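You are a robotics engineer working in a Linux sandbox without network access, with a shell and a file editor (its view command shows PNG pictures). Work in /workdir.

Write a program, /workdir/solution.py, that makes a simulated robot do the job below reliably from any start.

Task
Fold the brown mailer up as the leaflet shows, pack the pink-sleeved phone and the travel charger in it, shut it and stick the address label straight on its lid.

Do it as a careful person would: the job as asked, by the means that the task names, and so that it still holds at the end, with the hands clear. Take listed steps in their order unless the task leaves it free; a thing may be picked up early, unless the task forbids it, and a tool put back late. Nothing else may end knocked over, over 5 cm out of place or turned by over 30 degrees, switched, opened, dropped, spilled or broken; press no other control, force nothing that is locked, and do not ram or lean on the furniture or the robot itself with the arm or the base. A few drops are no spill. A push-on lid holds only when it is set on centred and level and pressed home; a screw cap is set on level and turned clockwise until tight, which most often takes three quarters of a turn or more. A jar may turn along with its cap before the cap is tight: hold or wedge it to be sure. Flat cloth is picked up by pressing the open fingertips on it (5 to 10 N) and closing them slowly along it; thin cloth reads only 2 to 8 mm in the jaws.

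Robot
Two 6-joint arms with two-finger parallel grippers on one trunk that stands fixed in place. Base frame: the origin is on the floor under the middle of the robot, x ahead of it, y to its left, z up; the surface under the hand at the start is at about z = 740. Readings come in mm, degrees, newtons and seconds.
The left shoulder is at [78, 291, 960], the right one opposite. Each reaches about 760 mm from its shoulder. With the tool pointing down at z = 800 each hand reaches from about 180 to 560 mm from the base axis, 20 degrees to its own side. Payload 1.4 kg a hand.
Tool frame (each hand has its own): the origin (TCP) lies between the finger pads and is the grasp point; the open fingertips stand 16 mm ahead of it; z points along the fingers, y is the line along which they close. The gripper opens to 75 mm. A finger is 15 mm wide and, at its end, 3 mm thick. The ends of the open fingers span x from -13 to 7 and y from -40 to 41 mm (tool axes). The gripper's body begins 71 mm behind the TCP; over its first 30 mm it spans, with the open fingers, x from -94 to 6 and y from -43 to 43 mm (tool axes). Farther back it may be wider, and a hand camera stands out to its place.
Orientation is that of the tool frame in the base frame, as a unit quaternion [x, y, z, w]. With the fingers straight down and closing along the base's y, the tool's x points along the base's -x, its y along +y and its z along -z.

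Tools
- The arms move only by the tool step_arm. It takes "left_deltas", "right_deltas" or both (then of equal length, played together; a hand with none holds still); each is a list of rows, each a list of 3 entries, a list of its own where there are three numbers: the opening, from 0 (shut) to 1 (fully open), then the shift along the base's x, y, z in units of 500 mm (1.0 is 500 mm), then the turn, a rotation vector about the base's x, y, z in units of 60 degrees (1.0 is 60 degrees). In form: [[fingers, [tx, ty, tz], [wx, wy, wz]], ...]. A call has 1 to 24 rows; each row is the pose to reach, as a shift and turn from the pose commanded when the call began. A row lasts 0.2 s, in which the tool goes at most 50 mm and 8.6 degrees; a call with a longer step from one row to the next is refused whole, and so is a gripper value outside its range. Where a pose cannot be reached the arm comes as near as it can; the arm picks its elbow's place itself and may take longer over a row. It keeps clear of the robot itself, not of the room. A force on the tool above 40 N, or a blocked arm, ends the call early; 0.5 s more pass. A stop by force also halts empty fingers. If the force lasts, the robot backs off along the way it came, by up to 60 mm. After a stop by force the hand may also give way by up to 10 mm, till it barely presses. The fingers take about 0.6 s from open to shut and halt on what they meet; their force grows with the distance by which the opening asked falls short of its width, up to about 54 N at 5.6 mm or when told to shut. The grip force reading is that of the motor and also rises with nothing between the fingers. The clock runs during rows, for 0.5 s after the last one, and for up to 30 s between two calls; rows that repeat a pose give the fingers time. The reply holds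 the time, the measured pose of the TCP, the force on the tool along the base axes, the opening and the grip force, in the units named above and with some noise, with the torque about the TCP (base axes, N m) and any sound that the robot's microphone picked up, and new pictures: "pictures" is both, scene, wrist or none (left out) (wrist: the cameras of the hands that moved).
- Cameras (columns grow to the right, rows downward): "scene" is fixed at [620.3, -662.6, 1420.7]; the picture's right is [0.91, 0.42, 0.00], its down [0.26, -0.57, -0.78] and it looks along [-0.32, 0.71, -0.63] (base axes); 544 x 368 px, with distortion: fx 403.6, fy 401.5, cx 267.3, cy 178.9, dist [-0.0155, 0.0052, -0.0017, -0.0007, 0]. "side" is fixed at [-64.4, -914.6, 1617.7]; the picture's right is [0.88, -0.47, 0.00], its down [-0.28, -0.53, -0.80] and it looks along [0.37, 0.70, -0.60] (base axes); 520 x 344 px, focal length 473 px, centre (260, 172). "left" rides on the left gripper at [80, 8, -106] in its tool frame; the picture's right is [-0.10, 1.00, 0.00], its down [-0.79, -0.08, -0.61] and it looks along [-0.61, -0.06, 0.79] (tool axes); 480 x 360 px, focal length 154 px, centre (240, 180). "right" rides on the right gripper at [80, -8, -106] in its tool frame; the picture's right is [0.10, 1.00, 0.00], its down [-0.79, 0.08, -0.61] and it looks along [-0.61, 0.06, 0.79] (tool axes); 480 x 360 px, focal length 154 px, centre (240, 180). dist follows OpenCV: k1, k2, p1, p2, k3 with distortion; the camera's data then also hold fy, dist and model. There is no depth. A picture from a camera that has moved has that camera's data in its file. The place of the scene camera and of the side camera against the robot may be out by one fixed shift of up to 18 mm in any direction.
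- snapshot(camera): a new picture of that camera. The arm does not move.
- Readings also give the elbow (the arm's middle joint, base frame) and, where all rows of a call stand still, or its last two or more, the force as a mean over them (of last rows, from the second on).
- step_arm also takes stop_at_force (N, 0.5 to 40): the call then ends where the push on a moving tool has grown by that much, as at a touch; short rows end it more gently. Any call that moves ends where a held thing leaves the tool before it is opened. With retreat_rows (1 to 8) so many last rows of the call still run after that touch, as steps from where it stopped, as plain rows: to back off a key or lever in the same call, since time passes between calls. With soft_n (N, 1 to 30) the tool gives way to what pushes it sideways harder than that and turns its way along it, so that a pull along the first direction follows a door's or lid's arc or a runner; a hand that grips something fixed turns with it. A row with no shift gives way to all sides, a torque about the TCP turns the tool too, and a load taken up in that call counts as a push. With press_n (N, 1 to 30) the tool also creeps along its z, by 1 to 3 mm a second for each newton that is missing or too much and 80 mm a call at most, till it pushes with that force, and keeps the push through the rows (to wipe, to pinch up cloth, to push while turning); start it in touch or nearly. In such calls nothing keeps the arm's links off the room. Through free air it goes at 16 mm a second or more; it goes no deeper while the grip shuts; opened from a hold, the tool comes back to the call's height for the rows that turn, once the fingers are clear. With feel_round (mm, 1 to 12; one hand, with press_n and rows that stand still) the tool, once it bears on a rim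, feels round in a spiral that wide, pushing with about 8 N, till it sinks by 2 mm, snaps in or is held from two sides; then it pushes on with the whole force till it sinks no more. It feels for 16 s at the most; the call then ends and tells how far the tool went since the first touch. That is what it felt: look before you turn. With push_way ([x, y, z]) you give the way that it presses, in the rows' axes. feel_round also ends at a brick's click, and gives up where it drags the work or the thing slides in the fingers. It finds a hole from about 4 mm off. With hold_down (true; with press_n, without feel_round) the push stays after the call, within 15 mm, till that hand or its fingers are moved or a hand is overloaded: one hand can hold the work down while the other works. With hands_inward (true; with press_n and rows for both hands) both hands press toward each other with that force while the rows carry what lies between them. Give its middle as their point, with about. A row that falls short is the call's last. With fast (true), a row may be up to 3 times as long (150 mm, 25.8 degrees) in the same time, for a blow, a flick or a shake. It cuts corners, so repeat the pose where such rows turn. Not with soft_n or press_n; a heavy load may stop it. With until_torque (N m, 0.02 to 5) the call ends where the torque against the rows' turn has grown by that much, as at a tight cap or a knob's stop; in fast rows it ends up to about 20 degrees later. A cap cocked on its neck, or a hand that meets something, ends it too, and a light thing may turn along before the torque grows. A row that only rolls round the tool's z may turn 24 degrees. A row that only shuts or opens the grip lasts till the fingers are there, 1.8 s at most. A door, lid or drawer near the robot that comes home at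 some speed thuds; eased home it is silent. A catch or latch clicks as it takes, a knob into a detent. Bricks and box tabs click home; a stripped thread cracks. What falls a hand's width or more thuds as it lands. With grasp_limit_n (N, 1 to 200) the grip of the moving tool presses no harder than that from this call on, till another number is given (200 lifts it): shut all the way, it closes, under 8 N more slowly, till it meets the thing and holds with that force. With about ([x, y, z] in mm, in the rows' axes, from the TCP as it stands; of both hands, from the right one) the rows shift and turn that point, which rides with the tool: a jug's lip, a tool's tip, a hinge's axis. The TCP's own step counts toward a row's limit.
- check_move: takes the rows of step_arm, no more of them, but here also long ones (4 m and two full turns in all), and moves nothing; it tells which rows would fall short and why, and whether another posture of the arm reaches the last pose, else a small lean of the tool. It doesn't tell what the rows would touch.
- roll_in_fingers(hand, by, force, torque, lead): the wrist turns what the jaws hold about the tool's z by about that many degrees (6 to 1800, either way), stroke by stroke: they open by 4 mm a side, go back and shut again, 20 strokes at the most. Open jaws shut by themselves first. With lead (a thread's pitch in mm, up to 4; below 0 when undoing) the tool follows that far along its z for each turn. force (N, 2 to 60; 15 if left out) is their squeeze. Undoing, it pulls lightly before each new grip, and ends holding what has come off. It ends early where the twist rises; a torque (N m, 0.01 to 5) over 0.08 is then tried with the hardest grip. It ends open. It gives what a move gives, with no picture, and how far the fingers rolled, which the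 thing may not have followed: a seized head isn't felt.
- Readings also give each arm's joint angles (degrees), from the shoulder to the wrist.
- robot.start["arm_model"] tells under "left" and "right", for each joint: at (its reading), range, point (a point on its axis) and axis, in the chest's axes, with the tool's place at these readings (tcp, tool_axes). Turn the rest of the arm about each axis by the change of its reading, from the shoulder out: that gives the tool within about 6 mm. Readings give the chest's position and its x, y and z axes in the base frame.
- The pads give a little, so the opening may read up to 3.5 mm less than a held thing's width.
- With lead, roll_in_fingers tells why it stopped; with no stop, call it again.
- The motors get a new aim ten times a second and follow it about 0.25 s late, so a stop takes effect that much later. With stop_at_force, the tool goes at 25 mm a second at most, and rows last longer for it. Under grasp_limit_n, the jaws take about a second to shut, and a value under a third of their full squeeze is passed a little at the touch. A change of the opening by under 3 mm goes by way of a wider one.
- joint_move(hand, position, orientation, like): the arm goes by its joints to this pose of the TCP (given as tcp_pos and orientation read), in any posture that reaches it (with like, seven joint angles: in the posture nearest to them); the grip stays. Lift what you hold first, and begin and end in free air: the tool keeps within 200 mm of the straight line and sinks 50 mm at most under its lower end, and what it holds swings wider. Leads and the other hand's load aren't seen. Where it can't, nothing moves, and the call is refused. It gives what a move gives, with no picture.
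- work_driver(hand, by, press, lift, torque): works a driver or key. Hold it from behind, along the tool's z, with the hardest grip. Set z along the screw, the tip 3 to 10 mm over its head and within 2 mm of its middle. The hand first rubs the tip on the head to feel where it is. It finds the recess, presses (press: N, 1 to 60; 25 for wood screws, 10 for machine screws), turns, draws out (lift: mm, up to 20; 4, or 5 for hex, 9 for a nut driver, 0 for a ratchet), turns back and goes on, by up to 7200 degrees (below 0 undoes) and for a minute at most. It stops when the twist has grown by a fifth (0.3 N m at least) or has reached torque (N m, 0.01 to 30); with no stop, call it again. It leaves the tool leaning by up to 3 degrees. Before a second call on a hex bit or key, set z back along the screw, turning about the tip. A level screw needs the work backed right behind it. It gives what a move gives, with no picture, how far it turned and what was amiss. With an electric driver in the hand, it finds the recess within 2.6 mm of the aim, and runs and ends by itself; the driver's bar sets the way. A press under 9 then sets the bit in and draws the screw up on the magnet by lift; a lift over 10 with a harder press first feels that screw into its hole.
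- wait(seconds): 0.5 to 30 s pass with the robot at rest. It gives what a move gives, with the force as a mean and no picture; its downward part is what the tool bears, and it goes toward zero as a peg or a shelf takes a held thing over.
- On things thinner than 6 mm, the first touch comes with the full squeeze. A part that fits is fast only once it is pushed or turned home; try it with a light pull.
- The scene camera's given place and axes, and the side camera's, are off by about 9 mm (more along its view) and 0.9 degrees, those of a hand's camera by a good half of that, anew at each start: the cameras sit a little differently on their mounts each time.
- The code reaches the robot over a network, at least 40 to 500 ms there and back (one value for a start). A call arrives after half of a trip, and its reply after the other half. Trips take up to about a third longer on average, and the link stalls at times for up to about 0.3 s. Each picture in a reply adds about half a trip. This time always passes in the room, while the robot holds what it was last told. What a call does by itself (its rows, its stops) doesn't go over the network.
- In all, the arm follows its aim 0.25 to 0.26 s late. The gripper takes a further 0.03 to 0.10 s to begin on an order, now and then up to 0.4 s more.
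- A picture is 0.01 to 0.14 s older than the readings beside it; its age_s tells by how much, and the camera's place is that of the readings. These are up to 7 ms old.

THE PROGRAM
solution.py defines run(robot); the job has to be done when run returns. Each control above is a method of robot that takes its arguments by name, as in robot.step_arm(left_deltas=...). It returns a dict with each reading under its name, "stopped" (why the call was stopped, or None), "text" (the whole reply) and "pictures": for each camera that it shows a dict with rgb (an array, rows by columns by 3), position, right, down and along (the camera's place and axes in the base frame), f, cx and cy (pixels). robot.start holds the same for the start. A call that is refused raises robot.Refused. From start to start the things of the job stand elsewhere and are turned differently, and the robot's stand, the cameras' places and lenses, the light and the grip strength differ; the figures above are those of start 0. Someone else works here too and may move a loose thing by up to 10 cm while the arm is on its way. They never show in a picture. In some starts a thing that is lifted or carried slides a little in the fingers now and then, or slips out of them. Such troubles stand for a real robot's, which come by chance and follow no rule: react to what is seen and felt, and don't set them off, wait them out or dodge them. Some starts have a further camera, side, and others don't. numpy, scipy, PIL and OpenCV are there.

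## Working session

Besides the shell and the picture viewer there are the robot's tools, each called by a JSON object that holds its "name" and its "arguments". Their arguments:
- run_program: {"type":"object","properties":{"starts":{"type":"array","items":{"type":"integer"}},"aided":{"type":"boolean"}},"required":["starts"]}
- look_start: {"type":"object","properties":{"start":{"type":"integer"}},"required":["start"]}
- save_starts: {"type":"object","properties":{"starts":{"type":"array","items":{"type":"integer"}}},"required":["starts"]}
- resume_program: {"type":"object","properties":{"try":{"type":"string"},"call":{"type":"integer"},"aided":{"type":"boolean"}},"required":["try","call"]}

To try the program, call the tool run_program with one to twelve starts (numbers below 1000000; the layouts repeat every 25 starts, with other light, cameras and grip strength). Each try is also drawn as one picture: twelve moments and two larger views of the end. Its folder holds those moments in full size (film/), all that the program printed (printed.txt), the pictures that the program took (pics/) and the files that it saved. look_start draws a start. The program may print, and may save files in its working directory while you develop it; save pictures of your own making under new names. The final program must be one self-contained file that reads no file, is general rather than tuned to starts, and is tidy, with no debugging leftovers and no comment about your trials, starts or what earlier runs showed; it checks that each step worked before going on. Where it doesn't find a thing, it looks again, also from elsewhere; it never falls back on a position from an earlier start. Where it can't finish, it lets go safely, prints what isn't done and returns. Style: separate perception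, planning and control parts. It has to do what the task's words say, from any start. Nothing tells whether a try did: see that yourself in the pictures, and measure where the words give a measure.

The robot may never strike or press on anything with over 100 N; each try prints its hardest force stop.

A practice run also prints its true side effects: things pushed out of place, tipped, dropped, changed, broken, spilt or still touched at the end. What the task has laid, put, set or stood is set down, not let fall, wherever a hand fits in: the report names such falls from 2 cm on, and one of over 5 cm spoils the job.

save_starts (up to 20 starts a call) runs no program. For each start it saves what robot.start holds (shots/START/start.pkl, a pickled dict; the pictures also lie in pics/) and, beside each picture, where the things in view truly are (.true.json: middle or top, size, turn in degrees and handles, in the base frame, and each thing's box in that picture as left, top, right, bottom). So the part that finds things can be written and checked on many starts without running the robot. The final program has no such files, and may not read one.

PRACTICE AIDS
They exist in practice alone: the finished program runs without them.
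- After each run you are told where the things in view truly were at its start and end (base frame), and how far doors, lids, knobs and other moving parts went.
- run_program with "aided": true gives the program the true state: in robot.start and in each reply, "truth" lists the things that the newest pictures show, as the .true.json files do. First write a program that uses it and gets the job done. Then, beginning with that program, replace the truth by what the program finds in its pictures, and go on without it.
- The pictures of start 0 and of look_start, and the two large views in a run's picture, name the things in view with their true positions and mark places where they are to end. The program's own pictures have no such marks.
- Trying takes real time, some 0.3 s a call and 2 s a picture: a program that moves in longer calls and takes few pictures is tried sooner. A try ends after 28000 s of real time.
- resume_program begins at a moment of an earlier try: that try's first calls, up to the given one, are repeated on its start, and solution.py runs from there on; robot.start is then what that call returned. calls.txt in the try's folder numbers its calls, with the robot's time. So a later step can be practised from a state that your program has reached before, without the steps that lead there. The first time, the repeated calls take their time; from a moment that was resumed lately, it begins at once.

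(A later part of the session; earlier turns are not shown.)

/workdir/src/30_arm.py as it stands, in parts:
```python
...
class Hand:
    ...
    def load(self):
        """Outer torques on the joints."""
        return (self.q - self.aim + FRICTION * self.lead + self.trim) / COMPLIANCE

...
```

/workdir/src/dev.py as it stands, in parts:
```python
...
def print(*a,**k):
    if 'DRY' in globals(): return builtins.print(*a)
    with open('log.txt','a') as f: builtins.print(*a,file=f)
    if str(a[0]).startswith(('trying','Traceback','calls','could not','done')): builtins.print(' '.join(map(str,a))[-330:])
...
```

{"name": "run_program", "arguments": {"starts": [2,5,11,20], "aided": true}}

```text
start 2: the program ran to its end; ended at 1100 s after 406 calls; force stops 0; side effects: none; picture: runs/073_start2/film.png
truly, at the start (base frame, mm): brown mailer middle [395.0, -31.0, 741.0], turned -90.0 degrees; pink-sleeved phone middle [289.0, 353.0, 748.0], turned 93.0 degrees; brown mailer inside top [399.0, -31.0, 743.0], turned -90.0 degrees; travel charger middle [466.0, 368.0, 749.0], turned -29.0 degrees; address label middle [326.0, -352.0, 815.0], turned -87.0 degrees; brown mailer front wall middle [310.0, -31.0, 741.0], turned to 0.0 degrees (shut 90.0, open 0.0); brown mailer right front ear middle [311.0, -151.0, 741.0], turned to -0.0 degrees (shut 90.0, open 0.0); brown mailer right outer wall middle [396.0, -159.0, 741.0], turned to -0.0 degrees (shut 90.0, open 0.0); brown mailer right wall top middle [396.0, -191.0, 741.0], turned to 0.0 degrees (shut 90.0, open 0.0); brown mailer left front ear middle [311.0, 88.0, 741.0], turned to -0.0 degrees (shut 90.0, open 0.0); brown mailer right inner wall middle [396.0, -223.0, 741.0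], turned to 0.0 degrees (shut 90.0, open 0.0); brown mailer back wall middle [481.0, -31.0, 741.0], turned to -0.0 degrees (shut 90.0, open 0.0); brown mailer left inner wall middle [395.0, 161.0, 741.0], turned to 0.0 degrees (shut 90.0, open 0.0); brown mailer right back ear middle [480.0, -151.0, 741.0], turned to 0.0 degrees (shut 90.0, open 0.0); brown mailer left wall top middle [395.0, 129.0, 741.0], turned to 0.0 degrees (shut 90.0, open 0.0); brown mailer left outer wall middle [395.0, 96.0, 741.0], turned to -0.0 degrees (shut 90.0, open 0.0)
truly, at the end (base frame, mm): brown mailer middle [348.0, 30.0, 741.0], turned -102.0 degrees; pink-sleeved phone middle [351.0, 35.0, 751.0], turned 77.0 degrees; travel charger middle [350.0, 31.0, 769.0], turned -103.0 degrees; address label middle [340.0, 14.0, 799.0], turned -102.0 degrees; brown mailer left wall top middle [368.0, 123.0, 800.0], turned to 84.5 degrees (shut 90.0, open 0.0); brown mailer right wall top middle [327.0, -63.0, 800.0], turned to 84.2 degrees (shut 90.0, open 0.0); brown mailer left front ear middle [337.0, 130.0, 770.0], turned to 89.5 degrees (shut 90.0, open 0.0); brown mailer left outer wall middle [369.0, 126.0, 771.0], turned to 89.5 degrees (shut 90.0, open 0.0); brown mailer left inner wall middle [367.0, 119.0, 772.0], turned to 94.8 degrees (shut 90.0, open 0.0); brown mailer left lid wing middle [367.0, 114.0, 776.0], turned to 91.6 degrees (shut 90.0, open 0.0); brown mailer right back ear middle [357.0, -69.0, 769.0], turned to 89.5 degrees (shut 90.0, open 0.0); brown mailer right outer wall middle [326.0, -66.0, 771.0], turned to 89.5 degrees (shut 90.0, open 0.0); brown mailer left back ear middle [398.0, 116.0, 769.0], turned to 89.5 degrees (shut 90.0, open 0.0); brown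 mailer right inner wall middle [328.0, -59.0, 772.0], turned to 95.0 degrees (shut 90.0, open 0.0); brown mailer right lid wing middle [329.0, -54.0, 776.0], turned to 92.3 degrees (shut 90.0, open 0.0); brown mailer right front ear middle [296.0, -56.0, 770.0], turned to 89.5 degrees (shut 90.0, open 0.0)
truly, parts that move: brown mailer front wall turns from 90 (shut) to 0 (open) degrees: 0 at the start, 0 to 152.5 on the way, 89 at the end; brown mailer right front ear turns from 90 (shut) to 0 (open) degrees: -0 at the start, -49.3 to 172 on the way, 89.5 at the end; brown mailer right outer wall turns from 90 (shut) to 0 (open) degrees: -0 at the start, -3.2 to 90.5 on the way, 89.5 at the end; brown mailer right wall top turns from 90 (shut) to 0 (open) degrees: 0 at the start, 0 to 98.3 on the way, 84.2 at the end; brown mailer left front ear turns from 90 (shut) to 0 (open) degrees: -0 at the start, -49.1 to 172 on the way, 89.5 at the end; brown mailer right inner wall turns from 90 (shut) to 0 (open) degrees: 0 at the start, 0 to 110.9 on the way, 95 at the end; brown mailer back wall turns from 90 (shut) to 0 (open) degrees: -0 at the start, -0 to 146.7 on the way, 91.3 at the end; brown mailer left inner wall turns from 90 (shut) to 0 (open) degrees: 0 at the start, 0 to 110.7 on the way, 94.8 at the end
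calls 406 real 1298

start 5: the program ran to its end; ended at 1236 s after 514 calls; force stops 1, the hardest at 40 N; side effects: none; picture: runs/073_start5/film.png
truly, at the start (base frame, mm): brown mailer middle [424.0, 85.0, 741.0], turned -90.0 degrees; pink-sleeved phone middle [377.0, 398.0, 748.0], turned -102.0 degrees; brown mailer inside top [428.0, 85.0, 743.0], turned -90.0 degrees; travel charger middle [531.0, 326.0, 749.0], turned -129.0 degrees; address label middle [438.0, -289.0, 815.0], turned -64.0 degrees; brown mailer right front ear middle [340.0, -34.0, 741.0], turned to -0.0 degrees (shut 90.0, open 0.0); brown mailer left front ear middle [341.0, 205.0, 741.0], turned to -0.0 degrees (shut 90.0, open 0.0); brown mailer front wall middle [339.0, 85.0, 741.0], turned to -0.0 degrees (shut 90.0, open 0.0); brown mailer right outer wall middle [424.0, -42.0, 741.0], turned to -0.0 degrees (shut 90.0, open 0.0); brown mailer right wall top middle [424.0, -75.0, 741.0], turned to 0.0 degrees (shut 90.0, open 0.0); brown mailer left outer wall middle [425.0, 213.0, 741.0], turned to -0.0 degrees (shut 90.0, open 0.0); brown mailer right inner wall middle [424.0, -106.0, 741.0], turned to 0.0 degrees (shut 90.0, open 0.0); brown mailer left wall top middle [425.0, 245.0, 741.0], turned to 0.0 degrees (shut 90.0, open 0.0); brown mailer left inner wall middle [425.0, 277.0, 741.0], turned to 0.0 degrees (shut 90.0, open 0.0); brown mailer left back ear middle [509.0, 205.0, 741.0], turned to 0.0 degrees (shut 90.0, open 0.0); brown mailer right back ear middle [508.0, -35.0, 741.0], turned to 0.0 degrees (shut 90.0, open 0.0)
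truly, at the end (base frame, mm): brown mailer middle [346.0, -35.0, 797.0], turned -82.0 degrees; pink-sleeved phone middle [413.0, 416.0, 749.0], turned -180.0 degrees; brown mailer inside top [348.0, -35.0, 794.0], turned -82.0 degrees; travel charger middle [376.0, 490.0, 749.0], turned -90.0 degrees; address label middle [438.0, -289.0, 815.0], turned -64.0 degrees; brown mailer right front ear middle [383.0, -127.0, 839.0], turned to 87.2 degrees (shut 90.0, open 0.0); brown mailer right inner wall middle [424.0, -134.0, 808.0], turned to 69.3 degrees (shut 90.0, open 0.0); brown mailer right wall top middle [412.0, -162.0, 805.0], turned to 32.4 degrees (shut 90.0, open 0.0); brown mailer front wall middle [363.0, -33.0, 862.0], turned to 80.3 degrees (shut 90.0, open 0.0); brown mailer right outer wall middle [384.0, -147.0, 801.0], turned to 52.2 degrees (shut 90.0, open 0.0); label feeder middle [476.0, -270.0, 777.0], turned -64.0 degrees; brown mailer right back ear middle [395.0, -125.0, 766.0], turned to 87.0 degrees (shut 90.0, open 0.0); brown mailer right lid wing middle [483.0, -126.0, 742.0], turned to 1.3 degrees (shut 90.0, open 0.0); brown mailer left inner wall middle [379.0, 112.0, 806.0], turned to 51.3 degrees (shut 90.0, open 0.0); brown mailer left wall top middle [350.0, 120.0, 802.0], turned to 42.5 degrees (shut 90.0, open 0.0); brown mailer lid middle [467.0, -19.0, 742.0], turned to 0.4 degrees (shut 90.0, open 0.0)
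truly, parts that move: brown mailer right front ear turns from 90 (shut) to 0 (open) degrees: -0 at the start, -40.6 to 172 on the way, 87.2 at the end; brown mailer left front ear turns from 90 (shut) to 0 (open) degrees: -0 at the start, -40 to 172 on the way, 70.1 at the end; brown mailer front wall turns from 90 (shut) to 0 (open) degrees: -0 at the start, -0.2 to 150.2 on the way, 80.3 at the end; brown mailer right outer wall turns from 90 (shut) to 0 (open) degrees: -0 at the start, -5.1 to 91 on the way, 52.2 at the end; brown mailer right wall top turns from 90 (shut) to 0 (open) degrees: 0 at the start, 0 to 65.4 on the way, 32.4 at the end; brown mailer left outer wall turns from 90 (shut) to 0 (open) degrees: -0 at the start, -0.2 to 90.5 on the way, 22.9 at the end; brown mailer right inner wall turns from 90 (shut) to 0 (open) degrees: 0 at the start, 0 to 123.1 on the way, 69.3 at the end; brown mailer left wall top turns from 90 (shut) to 0 (open) degrees: 0 at the start, 0 to 98 on the way, 42.5 at the end
trying again: the charger is not in the fingers
could not fold the side walls: the card did not stay folded in 4 tries
trying again: stopped in row 14 (right hand): the force on the tool passed its limit at 40 N (the readings are from after the stop); the commanded pose is now the measured one
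could not fold the side walls: the mailer is nowhere to be seen
Traceback run:2254 experiment:2262 steps:2244 AssertionError()
calls 514 real 1389

start 11: the program ran to its end; ended at 1323 s after 534 calls; force stops 0; side effects: none; picture: runs/073_start11/film.png
truly, at the start (base frame, mm): brown mailer middle [477.0, 48.0, 741.0], turned -54.0 degrees; pink-sleeved phone middle [429.0, 484.0, 748.0], turned -128.0 degrees; brown mailer inside top [481.0, 50.0, 743.0], turned -54.0 degrees; travel charger middle [437.0, 301.0, 749.0], turned 4.0 degrees; address label middle [438.0, -191.0, 815.0], turned -117.0 degrees; brown mailer left inner wall middle [364.0, 202.0, 741.0], turned to 0.0 degrees (shut 90.0, open 0.0); brown mailer left wall top middle [383.0, 176.0, 741.0], turned to 0.0 degrees (shut 90.0, open 0.0); brown mailer left outer wall middle [402.0, 150.0, 741.0], turned to -0.0 degrees (shut 90.0, open 0.0); brown mailer left back ear middle [474.0, 194.0, 741.0], turned to 0.0 degrees (shut 90.0, open 0.0); brown mailer left front ear middle [339.0, 94.0, 741.0], turned to -0.0 degrees (shut 90.0, open 0.0); brown mailer left lid wing middle [550.0, 236.0, 741.0], turned to 0.0 degrees (shut 90.0, open 0.0); label feeder middle [476.0, -210.0, 777.0], turned -117.0 degrees; brown mailer back wall middle [546.0, 99.0, 741.0], turned to -0.0 degrees (shut 90.0, open 0.0); brown mailer front wall middle [409.0, -3.0, 741.0], turned to 0.0 degrees (shut 90.0, open 0.0); brown mailer lid middle [614.0, 148.0, 741.0], turned to -0.0 degrees (shut 90.0, open 0.0); brown mailer tuck flap middle [678.0, 196.0, 741.0], turned to -0.0 degrees (shut 90.0, open 0.0)
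truly, at the end (base frame, mm): brown mailer middle [394.0, 168.0, 741.0], turned -90.0 degrees; pink-sleeved phone middle [380.0, 504.0, 749.0], turned -90.0 degrees; brown mailer inside top [398.0, 168.0, 743.0], turned -90.0 degrees; travel charger middle [480.0, 459.0, 749.0], turned 45.0 degrees; address label middle [438.0, -191.0, 815.0], turned -117.0 degrees; brown mailer left lid wing middle [467.0, 277.0, 854.0], turned to -0.8 degrees (shut 90.0, open 0.0); brown mailer right lid wing middle [467.0, 60.0, 854.0], turned to -1.4 degrees (shut 90.0, open 0.0); brown mailer left inner wall middle [394.0, 306.0, 791.0], turned to 68.4 degrees (shut 90.0, open 0.0); brown mailer right wall top middle [393.0, 33.0, 790.0], turned to 37.5 degrees (shut 90.0, open 0.0); brown mailer right inner wall middle [394.0, 59.0, 805.0], turned to 67.4 degrees (shut 90.0, open 0.0); brown mailer left wall top middle [394.0, 322.0, 766.0], turned to 39.3 degrees (shut 90.0, open 0.0); brown mailer right outer wall middle [394.0, 52.0, 764.0], turned to 50.8 degrees (shut 90.0, open 0.0); brown mailer left front ear middle [361.0, 264.0, 770.0], turned to 89.6 degrees (shut 90.0, open 0.0); brown mailer right front ear middle [361.0, 74.0, 770.0], turned to 89.7 degrees (shut 90.0, open 0.0); brown mailer left outer wall middle [394.0, 294.0, 752.0], turned to 22.1 degrees (shut 90.0, open 0.0); brown mailer left back ear middle [429.0, 264.0, 772.0], turned to 89.4 degrees (shut 90.0, open 0.0)
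truly, parts that move: brown mailer left inner wall turns from 90 (shut) to 0 (open) degrees: 0 at the start, 0 to 115.4 on the way, 68.4 at the end; brown mailer left wall top turns from 90 (shut) to 0 (open) degrees: 0 at the start, 0 to 75.2 on the way, 39.3 at the end; brown mailer left outer wall turns from 90 (shut) to 0 (open) degrees: -0 at the start, -3.2 to 90.5 on the way, 22.1 at the end; brown mailer left back ear turns from 90 (shut) to 0 (open) degrees: 0 at the start, -15.8 to 171.9 on the way, 89.4 at the end; brown mailer left front ear turns from 90 (shut) to 0 (open) degrees: -0 at the start, -67.3 to 172 on the way, 89.6 at the end; brown mailer left lid wing turns from 90 (shut) to 0 (open) degrees: 0 at the start, -1.4 to 0.7 on the way, -0.8 at the end; brown mailer back wall turns from 90 (shut) to 0 (open) degrees: -0 at the start, -0 to 144.1 on the way, 82.2 at the end; brown mailer front wall turns from 90 (shut) to 0 (open) degrees: 0 at the start, -0.1 to 158.5 on the way, 87.9 at the end
trying again: stopped in row 2 (right hand): the arm was blocked; the commanded pose is now the measured one
trying again: the right hand cannot reach [484.  68. 947.]
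trying again: stopped in row 8 (right hand): the arm was blocked; the commanded pose is now the measured one
could not fold the side walls: the card did not stay folded in 4 tries
could not fold the side walls: the card did not stay folded in 4 tries
Traceback run:2254 experiment:2262 steps:2244 AssertionError()
calls 534 real 1507

start 20: the program ran to its end; ended at 1086 s after 441 calls; force stops 0; side effects: none; picture: runs/073_start20/film.png
truly, at the start (base frame, mm): brown mailer middle [459.0, -73.0, 741.0], turned -74.0 degrees; pink-sleeved phone middle [631.0, 177.0, 748.0], turned 47.0 degrees; brown mailer inside top [463.0, -72.0, 743.0], turned -74.0 degrees; travel charger middle [497.0, 285.0, 749.0], turned -159.0 degrees; address label middle [415.0, -405.0, 815.0], turned -89.0 degrees; brown mailer front wall middle [377.0, -97.0, 741.0], turned to 0.0 degrees (shut 90.0, open 0.0); brown mailer right front ear middle [412.0, -211.0, 741.0], turned to -0.0 degrees (shut 90.0, open 0.0); brown mailer left front ear middle [345.0, 19.0, 741.0], turned to -0.0 degrees (shut 90.0, open 0.0); brown mailer right outer wall middle [495.0, -195.0, 741.0], turned to -0.0 degrees (shut 90.0, open 0.0); brown mailer left outer wall middle [424.0, 50.0, 741.0], turned to -0.0 degrees (shut 90.0, open 0.0); brown mailer right wall top middle [504.0, -226.0, 741.0], turned to 0.0 degrees (shut 90.0, open 0.0); brown mailer left wall top middle [415.0, 81.0, 741.0], turned to 0.0 degrees (shut 90.0, open 0.0); brown mailer back wall middle [542.0, -49.0, 741.0], turned to -0.0 degrees (shut 90.0, open 0.0); brown mailer right inner wall middle [513.0, -257.0, 741.0], turned to 0.0 degrees (shut 90.0, open 0.0); brown mailer left inner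 wall middle [406.0, 111.0, 741.0], turned to 0.0 degrees (shut 90.0, open 0.0); brown mailer right back ear middle [574.0, -164.0, 741.0], turned to 0.0 degrees (shut 90.0, open 0.0)
truly, at the end (base frame, mm): brown mailer middle [379.0, 21.0, 741.0], turned -91.0 degrees; pink-sleeved phone middle [377.0, 24.0, 751.0], turned -90.0 degrees; brown mailer inside top [383.0, 21.0, 743.0], turned -91.0 degrees; travel charger middle [377.0, 24.0, 769.0], turned 90.0 degrees; address label middle [378.0, -1.0, 799.0], turned -92.0 degrees; brown mailer right wall top middle [378.0, -74.0, 800.0], turned to 83.8 degrees (shut 90.0, open 0.0); brown mailer left wall top middle [380.0, 116.0, 800.0], turned to 82.6 degrees (shut 90.0, open 0.0); brown mailer right outer wall middle [378.0, -78.0, 771.0], turned to 89.6 degrees (shut 90.0, open 0.0); brown mailer left outer wall middle [380.0, 119.0, 771.0], turned to 89.6 degrees (shut 90.0, open 0.0); brown mailer right front ear middle [346.0, -74.0, 770.0], turned to 89.5 degrees (shut 90.0, open 0.0); brown mailer left front ear middle [348.0, 116.0, 770.0], turned to 89.5 degrees (shut 90.0, open 0.0); brown mailer right inner wall middle [378.0, -70.0, 772.0], turned to 95.5 degrees (shut 90.0, open 0.0); brown mailer right lid wing middle [378.0, -66.0, 776.0], turned to 91.3 degrees (shut 90.0, open 0.0); brown mailer left inner wall middle [380.0, 112.0, 772.0], turned to 96.6 degrees (shut 90.0, open 0.0); brown mailer left lid wing middle [380.0, 108.0, 776.0], turned to 90.1 degrees (shut 90.0, open 0.0); brown mailer right back ear middle [409.0, -75.0, 769.0], turned to 89.5 degrees (shut 90.0, open 0.0)
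truly, parts that move: brown mailer front wall turns from 90 (shut) to 0 (open) degrees: 0 at the start, -0.1 to 150.9 on the way, 89.1 at the end; brown mailer right front ear turns from 90 (shut) to 0 (open) degrees: -0 at the start, -43.5 to 172 on the way, 89.5 at the end; brown mailer left front ear turns from 90 (shut) to 0 (open) degrees: -0 at the start, -43.1 to 172 on the way, 89.5 at the end; brown mailer right outer wall turns from 90 (shut) to 0 (open) degrees: -0 at the start, -3.5 to 90.4 on the way, 89.6 at the end; brown mailer left outer wall turns from 90 (shut) to 0 (open) degrees: -0 at the start, -0.2 to 90.5 on the way, 89.6 at the end; brown mailer right wall top turns from 90 (shut) to 0 (open) degrees: 0 at the start, 0 to 94.1 on the way, 83.8 at the end; brown mailer left wall top turns from 90 (shut) to 0 (open) degrees: 0 at the start, 0 to 97.9 on the way, 82.6 at the end; brown mailer back wall turns from 90 (shut) to 0 (open) degrees: -0 at the start, -0 to 147.1 on the way, 91.3 at the end
calls 441 real 1306
```

View /workdir/runs/073_start2/film.png

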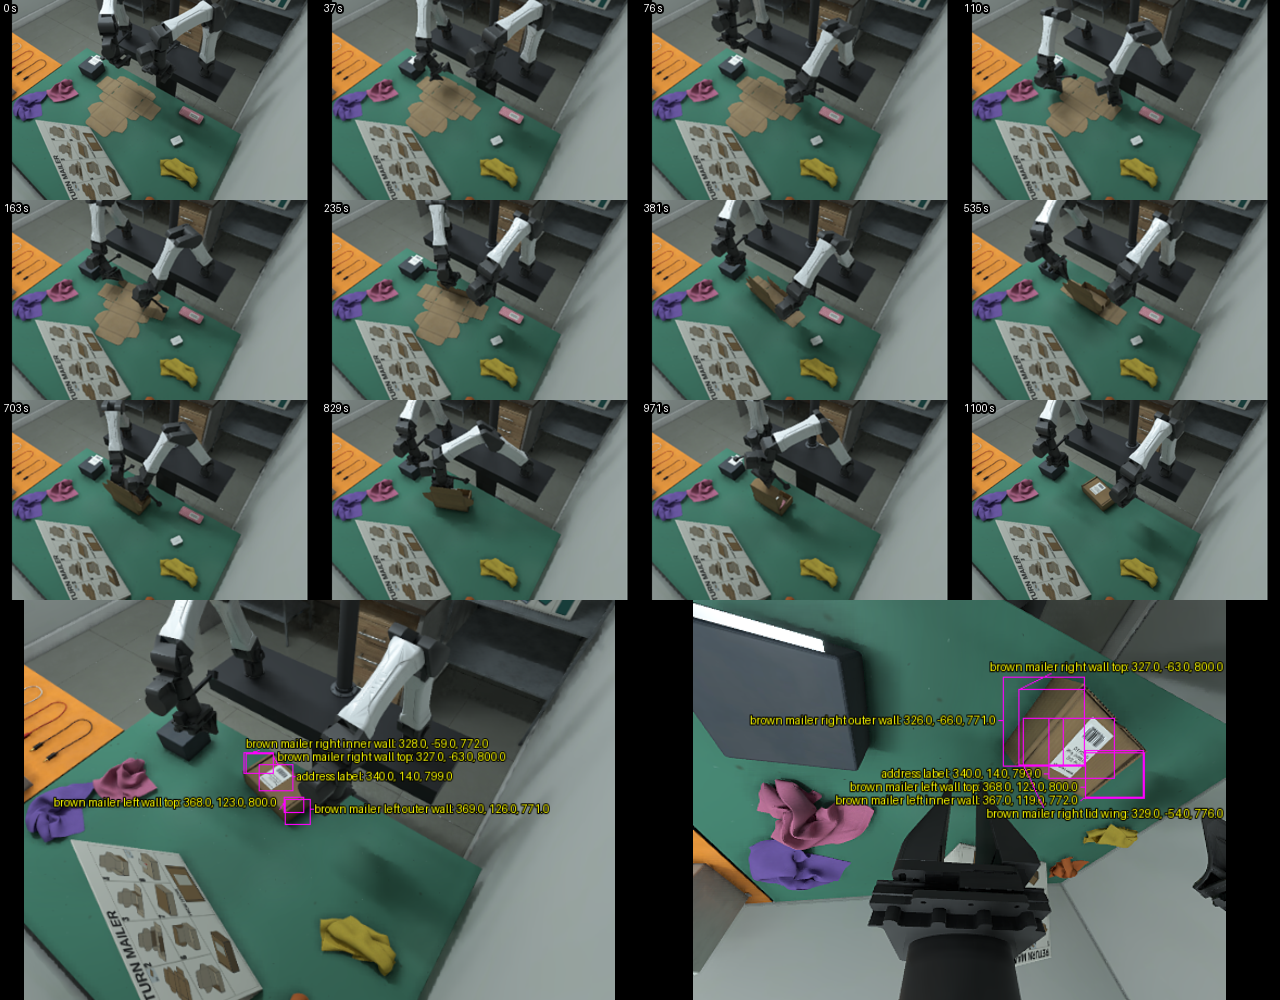

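```bash
cd /workdir; cp solution.py sol_073.py; for s in 2 20; do echo "#### $s"; awk '/== pack/{p=1} p' runs/073_start$s/log.txt | cut -c1-190 | grep -v '^wing[149]\|^clamped\|^low\|^grip\|^behind'; done
```

```text
#### 2
== pack the phone and the charger t=838
pinch r[45.9 -57.9 45.1] e[0.9 -0.5 -2.4] F[0.2 -0.2 1.2] g3 | 405,12,742 -89 t0 fw=89
FIT#281 [401.3 21.2 -64.8] in458 sh0.92 fo0.71 d[ 1.3 -3.8 0.2] lfe=82(90) lwt=90(84) liw=90(95) row=94(90) rwt=90(84) riw=90(95)
   again phone [ 0.7 -0.4  0.1] 42 1.0 0.53
set l[-2.3 -3.7 8.6] e[-2.3 -2.7 -0.4] F[0.1 0.2 -2.3] g56 | 
   again phone [-2.8  2.7  0.1] 67 0.94 0.84
FIT#300 [401.4 21.2 -64.8] in416 sh0.94 fo0.65 d[ 1.4 -3.8 0.2] lfe=82(90) lwt=90(84) liw=90(95) rwt=90(84) riw=90(95)
   packed phone [-3.7 -2.4  3. ] 0.0935211869541348
   again charger [ 2.1 -0.2 -0.4] 79 0.99 0.99
set l[-0.7 -4.2 25.4] e[-0.7 -3.2 -2.6] F[-0.2 0.3 -1.1] g37 | 
   again charger [-2.2 -2.8  0.1] 70 0.9 0.88
FIT#318 [401.2 21.8 -64.8] in442 sh0.93 fo0.66 d[ 1.2 -3.2 0.2] lfe=83(90) lwt=90(84) liw=90(95) rfe=85(90) rbe=85(90) rwt=90(84) riw=90(95)
   packed charger [ 2.2 -4.2 20. ] 0.1084469909558834
CP 5 318
== fold the lid's wings t=959
pinch r[43.6 -58.3 43.5] e[-1.4 -1.9 -4.1] F[0.3 -0.1 1.7] g2 | 401,25,741 -64 t0 
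FIT#325 [402.9 20.6 -89.3] in434 sh0.89 fo0.59 d[ 1.9 -3.4 -0.3] lfe=84(90) lwt=90(84) liw=90(95) rfe=84(90) rbe=83(90) rwt=90(84) riw=90(95)
FIT#339 [400.8 20.8 -88.7] in539 sh0.88 fo0.73 d[ 0.8 -3.2 -0.7] lfe=84(90) lwt=90(84) liw=90(95) rfe=84(90) rbe=83(90) rwt=90(84) riw=90(95)
FIT#353 [399.5 20. -89.3] in528 sh0.91 fo0.71 d[ 1.5 -4. -0.3] lfe=84(90) lwt=90(84) liw=90(95) rfe=83(90) rbe=83(90) rlw=88(92) rwt=90(84) riw=90(95)
CP 6 353
== shut the lid t=1094
tuck r[67.9 27.3 175.2] e[-0.1 -3.4 -4.4] F[-0.5 1. -0.6] g2 | tf=76
on l[-17.6 32.5 179.4] e[0.4 -1.7 -1.7] F[-0.1 0.4 -3.3] g0 | 
half l[-20.2 -43. 108.8] e[-2.2 -0.2 -2. ] F[0. 3.1 -3.4] g0 | bw=89 lid=49 tf=98
both l[-20.3 -43.5 108.2] e[-2.3 -0.7 -2.6] F[0.1 3.2 -3.2] g0 r[5.9 29.9 86.4] e[1.9 -3.1 -3.3] F[-0.3 -1.3 -1.3] g0 | 
bent l[-21.1 -39.6 95.2] e[-3.1 -1.8 -4. ] F[0.4 5.3 -0.7] g0 r[5.5 27.9 84.5] e[1.5 -3.1 -3.5] F[-0.1 -3.7 -3.9] g0 | lid=55 tf=114
in56 l[-20.4 -43.4 86.7] e[-2.4 0.3 0.7] F[0.4 4.6 -1.4] g0 r[5.8 25.8 81.6] e[1.8 -1.4 -2.6] F[-0.3 -2.8 -4.2] g0 | lid=60
in63 l[-20.8 -46.7 74.2] e[-2.8 -0.5 0.6] F[1. 5.9 -1. ] g0 r[5.2 23.9 77.5] e[1.2 -0.6 -2.9] F[0.2 -2.7 -4. ] g0 | lid=67 tf=113
in68 l[-20.7 -46.9 64.9] e[-2.7 0.1 0.3] F[0.6 4.7 -0.3] g0 r[5.4 22.4 74.9] e[1.4 -0.4 -2.6] F[-0.1 -2. -4.7] g0 | lid=72 tf=114
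off l[-24.4 -84. 85.3] e[-0.4 -0.7 -0.4] F[0.1 0.7 -0.5] g0 r[5.5 22. 74.5] e[1.5 -0.8 -3. ] F[0. -2.1 -4.5] g0 | fw=90 row=90 rwt=84 riw=95 bw=89 rbe=90 lwt=84 rlw=92 lid=73 tf=101 llw=92
down r[5.7 17.3 60.7] e[1.7 -1.3 -4.3] F[-0. -0.4 -6.7] g0 | bw=91 lid=91 tf=88
home r[6.3 18.2 60.9] e[2.3 -0.2 -1.4] F[-0.4 0.5 -13.8] g0 | 
FIT#377 [400.6 20.5 -89.4] in673 sh0.90 fo0.85 d[ 2.6 -3.5 -0.4] lfe=84(90) low=95(90) lwt=90(84) liw=90(95) rfe=83(90) rbe=84(90) rlw=88(92) row=98(90) rwt=90(84) riw=90(95)
CP 7 377
== stick on the label t=1182
   found label [ 322.6 -356.5  -87.8] 76 1.53
   label turns (25, 90, 0) 14.531815215652244
   again label [-1.7 -1.6 -0.1] 80 1.0 1.0
shut r[378.8 -101.7 84.7] e[0.6 1.7 0.7] F[-0.5 -1.2 1.7] g0 | 
laid r[21.3 -20.6 65.6] e[1.3 -0.6 -1.9] F[-0.1 -0.1 0.3] g1 | 399,24,741 -89 t0 
FIT#406 [ 350.4 27.5 -102.9] in635 sh0.87 fo0.86 d[ 2.4 -2.5 -0.9] l=85(91) lfe=84(90) low=94(90) lwt=90(84) liw=90(95) rfe=83(90) rbe=85(90) rlw=88(92) row=96(90) rwt=90(84) riw=90(95)
   label on lid [18.1 -4.7  0.2] 159 0.99375
CP 8 406
calls 406 real 1298
#### 20
== pack the phone and the charger t=862
pinch r[46.2 -65.8 44.4] e[1.2 -1.4 -2.5] F[0.1 -0.3 1.5] g2 | 377,-11,742 -90 t0 fw=88
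FIT#312 [394.3 18.8 -64.9] in429 sh0.91 fo0.65 d[9.3 2.8 0.1] lwt=90(83) liw=90(97) rlw=0(-6) rwt=90(84) riw=90(95)
   again phone [-0.1  0.1  0.1] 77 0.96 0.96
set l[-1.3 -3.1 8.3] e[-1.3 -2.1 -0.7] F[0.2 0.4 -2.1] g56 | 
   again phone [-3.2  1.9  0.6] 70 0.95 0.88
FIT#331 [394.3 18.7 -64.9] in426 sh0.93 fo0.64 d[9.3 2.7 0.1] lwt=90(83) liw=90(97) rbe=85(90) rlw=0(-6) row=94(90) rwt=90(84) riw=90(95)
   packed phone [-3.1 -3.1  3. ] 0.5957981911811316
   again charger [2.1 2.2 0.4] 80 1.0 1.0
   tight route -1 7
set l[-3.9 -2.5 25. ] e[-3.9 -1.5 -3. ] F[0.1 0.1 -0.9] g37 | 
   again charger [-3.3  1.6  0.2] 60 0.94 0.75
FIT#349 [394.1 18.4 -64.9] in436 sh0.96 fo0.67 d[9.1 2.4 0.1] lwt=90(83) liw=90(97) rbe=84(90) rlw=0(-6) row=94(90) rwt=90(84) riw=90(95)
   packed charger [-3.1 -3.  20. ] 0.2183543769968992
CP 5 349
== fold the lid's wings t=982
pinch r[43.9 -60.5 43.2] e[-1.1 -1.9 -4.3] F[0.4 -0.3 2.2] g3 | 385,15,742 -66 t0 
FIT#356 [392.6 22.2 -89.1] in407 sh0.85 fo0.56 d[ 4.6 2.2 -0.1] fw=93(89) lwt=90(83) liw=90(97) rfe=85(90) rbe=83(90) rlw=0(-6) rwt=90(84) riw=90(95)
FIT#370 [392.2 24. -88.9] in460 sh0.90 fo0.64 d[8.2 4. 0.1] fw=93(89) lwt=90(83) liw=90(97) rfe=85(90) rbe=83(90) rwt=90(84) riw=90(95)
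FIT#384 [389.1 21.9 -89.6] in441 sh0.92 fo0.63 d[ 7.1 1.9 -0.6] fw=93(89) lwt=90(83) liw=90(97) rfe=85(90) rbe=82(90) rwt=90(84) riw=90(95)
CP 6 384
== shut the lid t=1108
pinch r[46.4 -55.6 42.6] e[1.4 -1.8 -4.9] F[0.3 -0.2 2.5] g3 | 383,20,742 -89 t0 
FIT#391 [391.4 22. -89.6] in461 sh0.88 fo0.63 d[ 7.4 2. -0.6] fw=94(90) lwt=90(83) liw=90(97) rfe=84(90) rbe=82(90) rwt=90(84) riw=90(95)
tuck r[67.8 28.1 177.2] e[-0.2 -2.6 -2.4] F[-0.7 1.1 -1.5] g2 | 385,21,741 -89 t0 tf=76
on l[-18.8 33.6 180.8] e[-0.8 -0.6 -0.3] F[0.2 0.2 -3.5] g0 | 
half l[-20.1 -38.4 112.3] e[-2.1 4.4 1.5] F[0.1 1.6 -2.7] g0 | bw=90 lid=44 tf=98
both l[-20.4 -39. 112. ] e[-2.4 3.8 1.2] F[0.1 1.9 -2.9] g0 r[4.9 32.1 90.8] e[0.9 -0.9 1.1] F[-0.2 -1.7 -2.1] g0 | 
bent l[-20.5 -37.7 97.4] e[-2.5 0.2 -1.8] F[0.2 4.8 -1.3] g0 r[4.3 29.4 88.9] e[0.3 -1.6 0.9] F[-0. -4. -4.5] g0 | lid=50 tf=110
in56 l[-20.3 -41.8 89.1] e[-2.3 1.9 3.1] F[0.1 3.5 -1.5] g0 r[4.5 26.5 85.6] e[0.5 -0.8 1.4] F[-0.3 -2.9 -5.1] g0 | lid=56 tf=108
in63 l[-20.5 -44.5 77.3] e[-2.5 1.7 3.7] F[0.2 4.4 -1.9] g0 r[4.2 24.3 81.8] e[0.2 -0.2 1.4] F[-0.3 -2.5 -5. ] g0 | lid=62
in68 l[-20.5 -45.4 68.6] e[-2.5 1.6 4. ] F[0.3 4.8 -1.7] g0 r[4.1 22.8 78.7] e[0.1 0. 1.1] F[-0.1 -2.2 -5.1] g0 | lid=67
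off l[-24.9 -83.5 85.8] e[-0.8 -0.2 0.1] F[-0.5 -0.6 0.1] g0 r[4.3 21.9 78.2] e[0.3 -0.9 0.6] F[-0.1 -2.1 -5. ] g0 | fw=89 row=90 rwt=84 lwt=83 bw=90 riw=95 rbe=90 rlw=91 lid=68 llw=90 tf=10
down r[4.5 18.2 60.5] e[0.5 -0.5 -4.4] F[0. -0.2 -6.8] g0 | lid=92 tf=87
home r[4.5 18.6 61.1] e[0.5 0.2 -1.2] F[-0.1 0.5 -13.7] g0 | 
FIT#414 [392. 23.7 -90.1] in535 sh0.91 fo0.75 d[ 7. 2.7 -1.1] lwt=90(83) liw=90(97) rfe=84(90) rbe=82(90) row=97(90) rwt=90(84) riw=90(95)
CP 7 414
== stick on the label t=1207
   found label [ 422.6 -401.   -89.6] 80 1.67
   label turns (25, 90, 0) 13.094713549024661
   again label [-1.7 -2.9  0. ] 80 1.0 1.0
shut r[426.7 11.8 85.6] e[-1. 2.3 1.6] F[0.3 0. -0.6] g0 | 
laid r[22.7 -20.6 66.1] e[2.7 -0.6 -1.4] F[-0.4 0.2 0.1] g0 | 
FIT#441 [387.7 24. -91.2] in548 sh0.87 fo0.68 d[ 8.7 3. -0.2] lfe=85(90) lwt=90(83) liw=90(97) rfe=83(90) rbe=83(90) row=99(90) rwt=90(84) riw=90(96)
   label on lid [22.4 -0.9 -0.2] 158 0.9875
CP 8 441
calls 441 real 1306
```

```bash
cd /workdir && cat > tb.py <<'E'
import pickle,sys,numpy as np
np.set_printoptions(precision=0,suppress=True)
L=pickle.load(open(f'runs/{int(sys.argv[1]):03d}_start{sys.argv[2]}/log.pkl','rb'));names=sys.argv[5:] or ['brown mailer']
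for e in L:
    o=e['o']
    if int(sys.argv[3])<=e['n']<=int(sys.argv[4]) and 'left_tcp_pos' in o and e['f']!='snapshot':
        print(e['n'],e['f'][:4],e['tag'],np.array(o['left_tcp_pos']),np.array(o['left_force']),round(o['left_finger_gap']),np.array(o['right_tcp_pos']),np.array(o['right_force']),round(o['right_finger_gap']),[(np.array(t['centre']),t.get('yaw',t.get('now'))) for t in o.get('truth') or [] if t['name'] in names])
E
python3 tb.py 73 2 393 404 'brown mailer' 'address label' | sed 's/array//g'; for s in 5 11; do echo "#### $s"; awk '/== fold the side/{p=1} p' runs/073_start$s/log.txt | cut -c1-190 | head -48; done
```

```text
393 step shut [364. 236. 904.] [-1.  0. -1.] 0 [379.  12. 859.] [-0. -2. -0.] 1 [(([398.,  24., 741.]), -89.0), (([405.,   8., 835.]), -89.0)]
394 step shut [364. 236. 904.] [-1. -1.  0.] 0 [378.  11. 854.] [-0.  0. -0.] 1 [(([398.,  24., 741.]), -89.0), (([404.,   6., 831.]), -88.0)]
395 step shut [364. 236. 904.] [-0. -0. -0.] 0 [366.  10. 816.] [-1. -2.  1.] 1 [(([399.,  24., 741.]), -89.0), (([399.,   6., 809.]), -89.0)]
396 step laid [428.   7. 817.] [-2.  1.  7.] 0 [366.  10. 816.] [-0.  0.  0.] 1 [(([399.,  24., 741.]), -89.0), (([399.,   7., 809.]), -88.0)]
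397 step laid [426.   6. 817.] [0. 1. 6.] 0 [372.  10. 824.] [ 0. -1. -1.] 22 [(([398.,  24., 741.]), -89.0), (([400.,   7., 810.]), -88.0)]
398 step laid [426.   6. 817.] [0. 1. 7.] 0 [323.  10. 850.] [ 0.  0. -1.] 22 [(([398.,  24., 741.]), -89.0), (([395.,   6., 801.]), -88.0)]
399 step laid [426.   6. 817.] [-0.  1.  7.] 0 [ 367. -186.  905.] [-2. -0. -1.] 22 [(([398.,  24., 741.]), -89.0), (([395.,   6., 800.]), -88.0)]
400 step laid [392.  11. 827.] [-0.  0.  0.] 0 [ 368. -186.  905.] [-1. -0.  0.] 22 [(([397.,  24., 741.]), -89.0), (([393.,   6., 799.]), -89.0)]
401 step laid [378.  22. 828.] [-0.  1.  1.] 0 [ 368. -186.  905.] [ 0. -0.  0.] 22 [(([394.,  24., 741.]), -89.0), (([391.,   6., 799.]), -89.0)]
402 step laid [383. -18. 819.] [ 3. -1.  2.] 0 [ 368. -186.  905.] [-0.  0. -0.] 22 [(([353.,  29., 741.]), -101.0), (([346.,  12., 799.]), -100.0)]
403 step laid [372. -18. 870.] [ 0. -0.  0.] 0 [ 368. -186.  905.] [-1.  0. -0.] 22 [(([348.,  30., 741.]), -102.0), (([340.,  14., 799.]), -102.0)]
404 step laid [361. 239. 904.] [2. 0. 1.] 0 [ 368. -186.  905.] [-1. -0.  1.] 22 [(([348.,  30., 741.]), -102.0), (([340.,  14., 799.]), -102.0)]
#### 5
== fold the side walls t=647
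pinch l[-45.2 -61.5 46.3] e[-0.2 2.8 -0.6] F[0.1 -0.7 0.8] g2 | 407,60,742 -87 t0 fw=88 lbe=90 bw=85
FIT#270 [391. 105.9 -90.9] in595 sh0.96 fo0.77 d[-13. -1.1 0.1] fw=79(85)
edge l[-195.7 -7. 4.4] e[1.7 -3.4 1.9] F[4. 0.4 -3.4] g45 | 404,107,741 -91 t0 fw=85
lifted l[-152.9 -9.3 87.8] e[8.9 -5.1 -2.1] F[1.9 -0.5 -0.2] g44 | low=37 lwt=12 liw=11
up l[-143. -8.9 87.4] e[3.9 -3.4 1.2] F[0.7 0.4 0.1] g75 | low=78 lwt=7 liw=6
over l[-106. -18.5 84.1] e[-1.7 -2.2 -1.9] F[1.9 0.1 -1.2] g75 | lfe=90 low=90 lwt=20 liw=13
level l[-82. -18.9 38.8] e[-1.9 -1.8 -1.6] F[1.1 0.2 -2.8] g75 | lwt=86
astride l[-76.5 -22.4 31. ] e[2.8 2.6 2.1] F[0.2 0. -2.2] g42 | lwt=96 liw=36
near l[-86.1 -20.8 21.8] e[3. 4.4 4. ] F[0.1 0.2 -2. ] g26 | lwt=98 liw=58
eased l[-93.9 -45.5 3.7] e[ 0.9 -22.5 -19.3] F[-2.2 -2.3 -2.3] g11 | fw=82 lwt=70 liw=110
p5 l[-96.1 -12. 61.9] e[0.1 -4. 0.8] F[-0.2 0.8 -6.1] g0 | lfe=88 low=51 lwt=53 liw=65
p18 l[-91.9 -11.7 60.2] e[4.3 -3.7 -0.9] F[-0.7 0.4 -18.1] g0 | lfe=96 low=55 lwt=51 liw=67
FIT#301 [391.2 105. -90.7] in610 sh0.95 fo0.81 d[-12.8 -2. 0.3] fw=78(83) low=52(52) lwt=52(51) liw=65(64)
up l[-139.9 -8.5 87.5] e[6.9 -3. 1.3] F[-0.6 -0.7 1.1] g75 | lfe=90 low=52 liw=64
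over l[-99.5 -22.3 83.6] e[4.8 -6. -2.4] F[-0.3 -0.4 0.4] g75 | 
level l[-92.8 -20.7 31.4] e[-12.7 -3.6 -8.9] F[1.4 -1.1 3.2] g75 | fw=85 low=5 lwt=87 liw=88
astride l[-77.4 -23.5 29.6] e[2. 1.5 0.8] F[0. -0.2 -1.2] g42 | lfe=96 low=17 lwt=74 lbe=96
near l[-83.7 -24.5 19. ] e[5.4 0.7 1.2] F[-0.4 0.2 -0.5] g26 | lwt=76 liw=95
eased l[-97.6 -45. 6. ] e[-2.8 -22. -17. ] F[-1.4 -1.8 -4.7] g11 | lfe=83 fw=82 low=0 lwt=82 liw=102 lbe=90
p5 l[-97.8 -18.8 52.2] e[-1.6 -10.8 -8.9] F[0. -0.3 -1.4] g0 | lfe=87 fw=81 low=14 liw=100
FIT#324 [390.5 104.7 -90.5] in502 sh0.94 fo0.68 d[-13.5 -2.3 0.5] low=18(14) lwt=0(82) liw=0(100)
pinch l[-43.7 -60.2 46.5] e[1.3 4.9 -0.2] F[-0.3 -0.8 1.1] g2 | 401,105,742 -91 t0 lfe=90 fw=88 lwt=54 liw=64 lid=1
FIT#331 [389.8 107.3 -90.7] in512 sh0.95 fo0.66 d[-13.2 -1.7 0.3] fw=79(85) low=18(14) lwt=0(54) liw=0(64)
up l[-139.4 -8.4 88.5] e[7.4 -2.9 2.2] F[-0.5 -0.3 0.8] g73 | 403,109,741 -91 t0 fw=85 bw=82
over l[-98.9 -23.3 85. ] e[5.4 -7. -1. ] F[-0.1 0. 0.2] g73 | 
level l[-79.2 -22.7 37.9] e[0.9 -5.6 -2.4] F[-0.3 -0.1 -1.1] g73 | rwt=1 low=4 lwt=75 liw=94
astride l[-77.4 -23.2 29.4] e[2. 1.8 0.6] F[0.2 0.1 -1.4] g42 | lfe=92 low=14 lwt=74 liw=88
near l[-83.7 -23.8 18.4] e[5.4 1.4 0.5] F[-0.6 -0.1 0.4] g26 | lwt=76 liw=95 lbe=92
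eased l[-96.7 -45.4 5.9] e[-1.9 -22.4 -17.1] F[-1.4 -1.7 -4.7] g10 | lfe=85 fw=82 low=0 lwt=82 liw=102 lbe=90
p5 l[-98.5 -18.6 52.5] e[-2.3 -10.6 -8.6] F[0. -0.5 -0.7] g0 | lfe=88 low=13 liw=100
FIT#354 [389.8 107.8 -90.6] in519 sh0.91 fo0.67 d[-13.2 -1.2 0.4] low=17(13) lwt=0(82) liw=0(100)
pinch l[-43.1 -60.1 46.3] e[1.9 4.7 -0.6] F[-0.4 -1. 1.6] g2 | 400,108,742 -91 t0 lfe=90 fw=89 lwt=54 liw=64
FIT#361 [388.7 106.7 -90.9] in502 sh0.95 fo0.65 d[-13.3 -2.3 0.1] fw=79(85) lwt=0(54) liw=0(64)
pinch l[-43.8 -62.8 46.5] e[1.2 2.3 -0.3] F[-0.2 -0.4 0.7] g2 | 397,108,742 -91 t0 bw=80
FIT#368 [389.1 107.2 -90.5] in462 sh0.96 fo0.62 d[-13.9 -1.8 0.5] fw=80(85) low=19(13) lwt=0(54) liw=0(64)
up l[-140.4 -7.3 88.5] e[6.5 -1.9 2.2] F[-0.2 -0.2 0.3] g75 | 403,109,741 -91 t0 fw=85
over l[-99.1 -21.7 83.8] e[5.2 -5.4 -2.2] F[-0.4 -0.3 0.5] g75 | 
level l[-78.9 -23.3 38.5] e[1.3 -6.3 -1.9] F[-0.4 0.2 -0.6] g75 | low=4 lwt=76 liw=93
astride l[-77.4 -22. 29.7] e[2. 3. 0.8] F[0.2 -0.2 -1.2] g41 | lfe=92 low=14 lwt=73 liw=88
near l[-83.5 -22.7 19.4] e[5.6 2.5 1.6] F[-0.4 0.1 -0.5] g27 | lwt=76 liw=95
eased l[-99. -50. 3.3] e[-4.2 -27. -19.7] F[-1.5 -1.8 -2.8] g11 | lfe=84 fw=76 low=2 lwt=53 liw=64
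p5 l[-96.7 -15.8 52.9] e[-0.5 -7.8 -8.2] F[-0.2 -0.7 -0.8] g0 | 403,109,741 -90 t0 fw=79 low=12 lwt=50 liw=61
FIT#389 [388.8 107.4 -90.3] in488 sh0.92 fo0.62 d[-14.2 -1.6 -0.3] low=45(12) lwt=0(50) liw=0(61)
could not fold the side walls: the card did not stay folded in 4 tries
pinch l[-43.8 -59.8 46.3] e[1.2 4.5 -0.6] F[-0.3 -1. 1.5] g3 | 400,108,742 -90 t0 fw=89 bw=78
FIT#405 [387.4 108.5 -90.5] in493 sh0.96 fo0.64 d[-14.6 -0.5 0.5] fw=80(85) low=45(13) lwt=0(50) liw=0(61)
pinch l[-43.6 -60.2 45.6] e[1.4 4.1 -1.3] F[-0.4 -1.1 2. ] g2 | 399,108,742 -90 t0 
#### 11
== fold the side walls t=668
pinch l[-47.7 -59.5 45.9] e[-2.7 -0.8 -1.7] F[0.2 -0.3 1.3] g2 | 390,119,741 -80 t0 lbe=90 bw=82
FIT#269 [397.2 164.6 -90.2] in570 sh0.98 fo0.79 d[ 2.2 0.6 -0.2]
edge l[-199.7 -4.5 3.9] e[-2.4 -0.8 1.4] F[4.5 0.1 -3.2] g45 | 395,164,741 -90 t0 bw=80
lifted l[-154.2 -7.5 86.7] e[7.6 -3.2 -3.2] F[2.2 -0.8 0.4] g44 | liw=12 lwt=12 low=37
up l[-142.8 -9. 86.8] e[4.1 -3.6 0.5] F[0.9 0.1 -0.7] g73 | liw=6 lwt=7 low=78
over l[-106.2 -18.4 83.9] e[-1.9 -2.1 -2.1] F[1.6 -0.2 0. ] g73 | liw=13 lwt=20 low=90
level l[-78.4 -19.6 39.2] e[1.8 -2.6 -1.2] F[-0.5 -0. -0.4] g73 | liw=43 lwt=58 lbe=92
astride l[-78. -20.3 30.7] e[1.4 4.7 1.9] F[0.2 -0.2 -1.8] g41 | liw=59 lwt=75 lbe=94
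near l[-86.7 -20.4 20.8] e[2.4 4.8 2.9] F[0.2 -0.2 -1.3] g29 | liw=85 lwt=72 low=88 lbe=89 bw=82
  #288 step_arm stopped in row 2 (left hand): the held thing left the tool; the commanded pose is now the measured one
  #289 step_arm stopped in row 8 (right hand): the arm was blocked; the commanded pose is now the measured one
trying again: stopped in row 8 (right hand): the arm was blocked; the commanded pose is now the measured one
FIT#301 [384.1 157.6 -86.4] in386 sh0.89 fo0.53 d[2.1 0.6 0.6] fw=86(81) low=53(51) lwt=52(39) liw=65(62) rfe=90(76)
pinch l[-44.4 -58.5 45.6] e[0.6 0.9 -1.9] F[-0.3 -0.5 2.2] g2 | 382,157,741 -87 t0 liw=62 lwt=39 low=51 bw=80 rfe=76
FIT#308 [395.1 167.1 -90.2] in409 sh0.91 fo0.57 d[ 2.1 -0.9 -0.2] lwt=52(39) rfe=90(76)
up l[-140.1 -9.2 87.7] e[6.7 -3.8 1.4] F[0.4 0. -0.8] g75 | 393,168,741 -90 t0 
over l[-99.3 -22.9 85. ] e[5. -6.6 -1. ] F[0.5 0.1 -0.6] g75 | 
level l[-92.5 -19.1 32.2] e[-12.3 -2. -8.1] F[2. -0.5 1.5] g75 | liw=104 lwt=68 low=4 lbe=86 bw=82
astride l[-78.1 -19.5 30. ] e[1.2 5.5 1.2] F[0.2 -0.5 -1. ] g42 | liw=100 lwt=60 low=19 lbe=93 lfe=93
near l[-83.9 -20.4 18.6] e[5.2 4.8 0.8] F[-0.4 -0.7 0.8] g26 | liw=108 lwt=63
eased l[-96.2 -51.6 4.3] e[-1.4 -28.6 -18.7] F[-0.4 -0.9 -3.8] g10 | liw=62 lwt=39 low=12 lbe=90 lfe=87 fw=76
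p5 l[-96.5 -14.3 52.4] e[-0.3 -6.3 -8.7] F[0.4 -0.7 0.3] g0 | low=18 fw=77
FIT#330 [394.4 168.2 -90.1] in334 sh0.91 fo0.46 d[ 1.4 0.2 -0.1] fw=84(78) low=20(18) lwt=0(39) liw=0(62) rfe=90(76)
up l[-140.2 -9.4 87.8] e[6.7 -3.9 1.5] F[0.1 0.3 -0. ] g73 | 
over l[-99.6 -22.3 85. ] e[4.7 -6. -1. ] F[0.4 0.2 -0.4] g73 | liw=64
level l[-79.2 -21.5 37.8] e[0.9 -4.4 -2.6] F[0. 0.1 -1.3] g73 | liw=108 lwt=63 low=9
astride l[-77.8 -18.4 30.7] e[1.5 6.6 1.8] F[0.1 -0.7 -1. ] g42 | liw=99 lwt=60 low=18 lbe=92 lfe=92
near l[-84.1 -20.2 19.7] e[5. 5. 1.9] F[-0.5 -0.6 0.1] g26 | liw=108 lwt=62
eased l[-94.7 -50.1 3.8] e[ 0.1 -27.1 -19.2] F[-0.8 -1.1 -2.8] g11 | liw=62 lwt=39 low=7 lbe=90 lfe=86
p5 l[-95.7 -16.2 52.5] e[0.5 -8.2 -8.6] F[0.1 -0.4 0. ] g0 | low=18
FIT#351 [394.8 169. -90.2] in352 sh0.93 fo0.48 d[ 2.8 1. -0.2] low=16(18) lwt=0(39) liw=0(62) rfe=90(76)
up l[-140.3 -8.5 88.1] e[6.6 -3. 1.8] F[0.4 0.1 -0.9] g73 | fw=80
over l[-99.6 -21.8 87.2] e[4.7 -5.5 1.2] F[1. 0.7 -1.9] g73 | 
level l[-79.2 -20.9 39. ] e[1. -3.9 -1.4] F[-0. 0.1 -1.2] g73 | liw=106 lwt=62 low=6
astride l[-77.7 -18.1 30.7] e[1.6 6.9 1.8] F[0.1 -0.6 -1.2] g42 | liw=99 low=18 lfe=91
near l[-84.1 -23.1 18.6] e[5. 2.1 0.8] F[-0.5 -0.3 0.3] g26 | liw=109
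eased l[-95.9 -51.2 4.4] e[-1.1 -28.2 -18.6] F[-0.5 -0.9 -3.8] g10 | 392,168,741 -90 t0 liw=62 lwt=39 low=12 lfe=85 fw=76
p5 l[-96.6 -15.8 52.4] e[-0.4 -7.8 -8.7] F[0.3 -0.4 0.5] g0 | low=18 fw=78
FIT#374 [394.5 168.6 -90. ] in345 sh0.91 fo0.47 d[2.5 0.6 0. ] fw=83(79) lfe=89(85) low=21(18) lwt=0(39) liw=0(62) rfe=90(76)
could not fold the side walls: the card did not stay folded in 4 tries
up l[-140.2 -9.1 87.8] e[6.7 -3.6 1.5] F[0.4 0.2 -1. ] g75 | 
over l[-99.1 -23.1 85.4] e[5.2 -6.8 -0.6] F[0.4 0.3 -0.3] g75 | 
level l[-79.3 -21.9 37.2] e[0.8 -4.9 -3.2] F[-0. 0. -1.1] g75 | liw=108 lwt=63 low=7
astride l[-77.2 -18.5 30.4] e[2.1 6.5 1.6] F[0.2 -0.6 -1. ] g42 | liw=100 lwt=60 low=18 lbe=92 lfe=92
near l[-83.8 -20.1 18.8] e[5.3 5.1 0.9] F[-0.5 -1. 1.2] g26 | liw=109 lwt=62
eased l[-95.4 -50.4 3.8] e[-0.6 -27.4 -19.2] F[-0.7 -1.2 -2.7] g10 | liw=62 lwt=39 low=7 lbe=90 lfe=86 fw=76
p5 l[-96. -15.1 52.4] e[0.2 -7.1 -8.7] F[0.2 -0.6 0.3] g0 | low=18 fw=78
```

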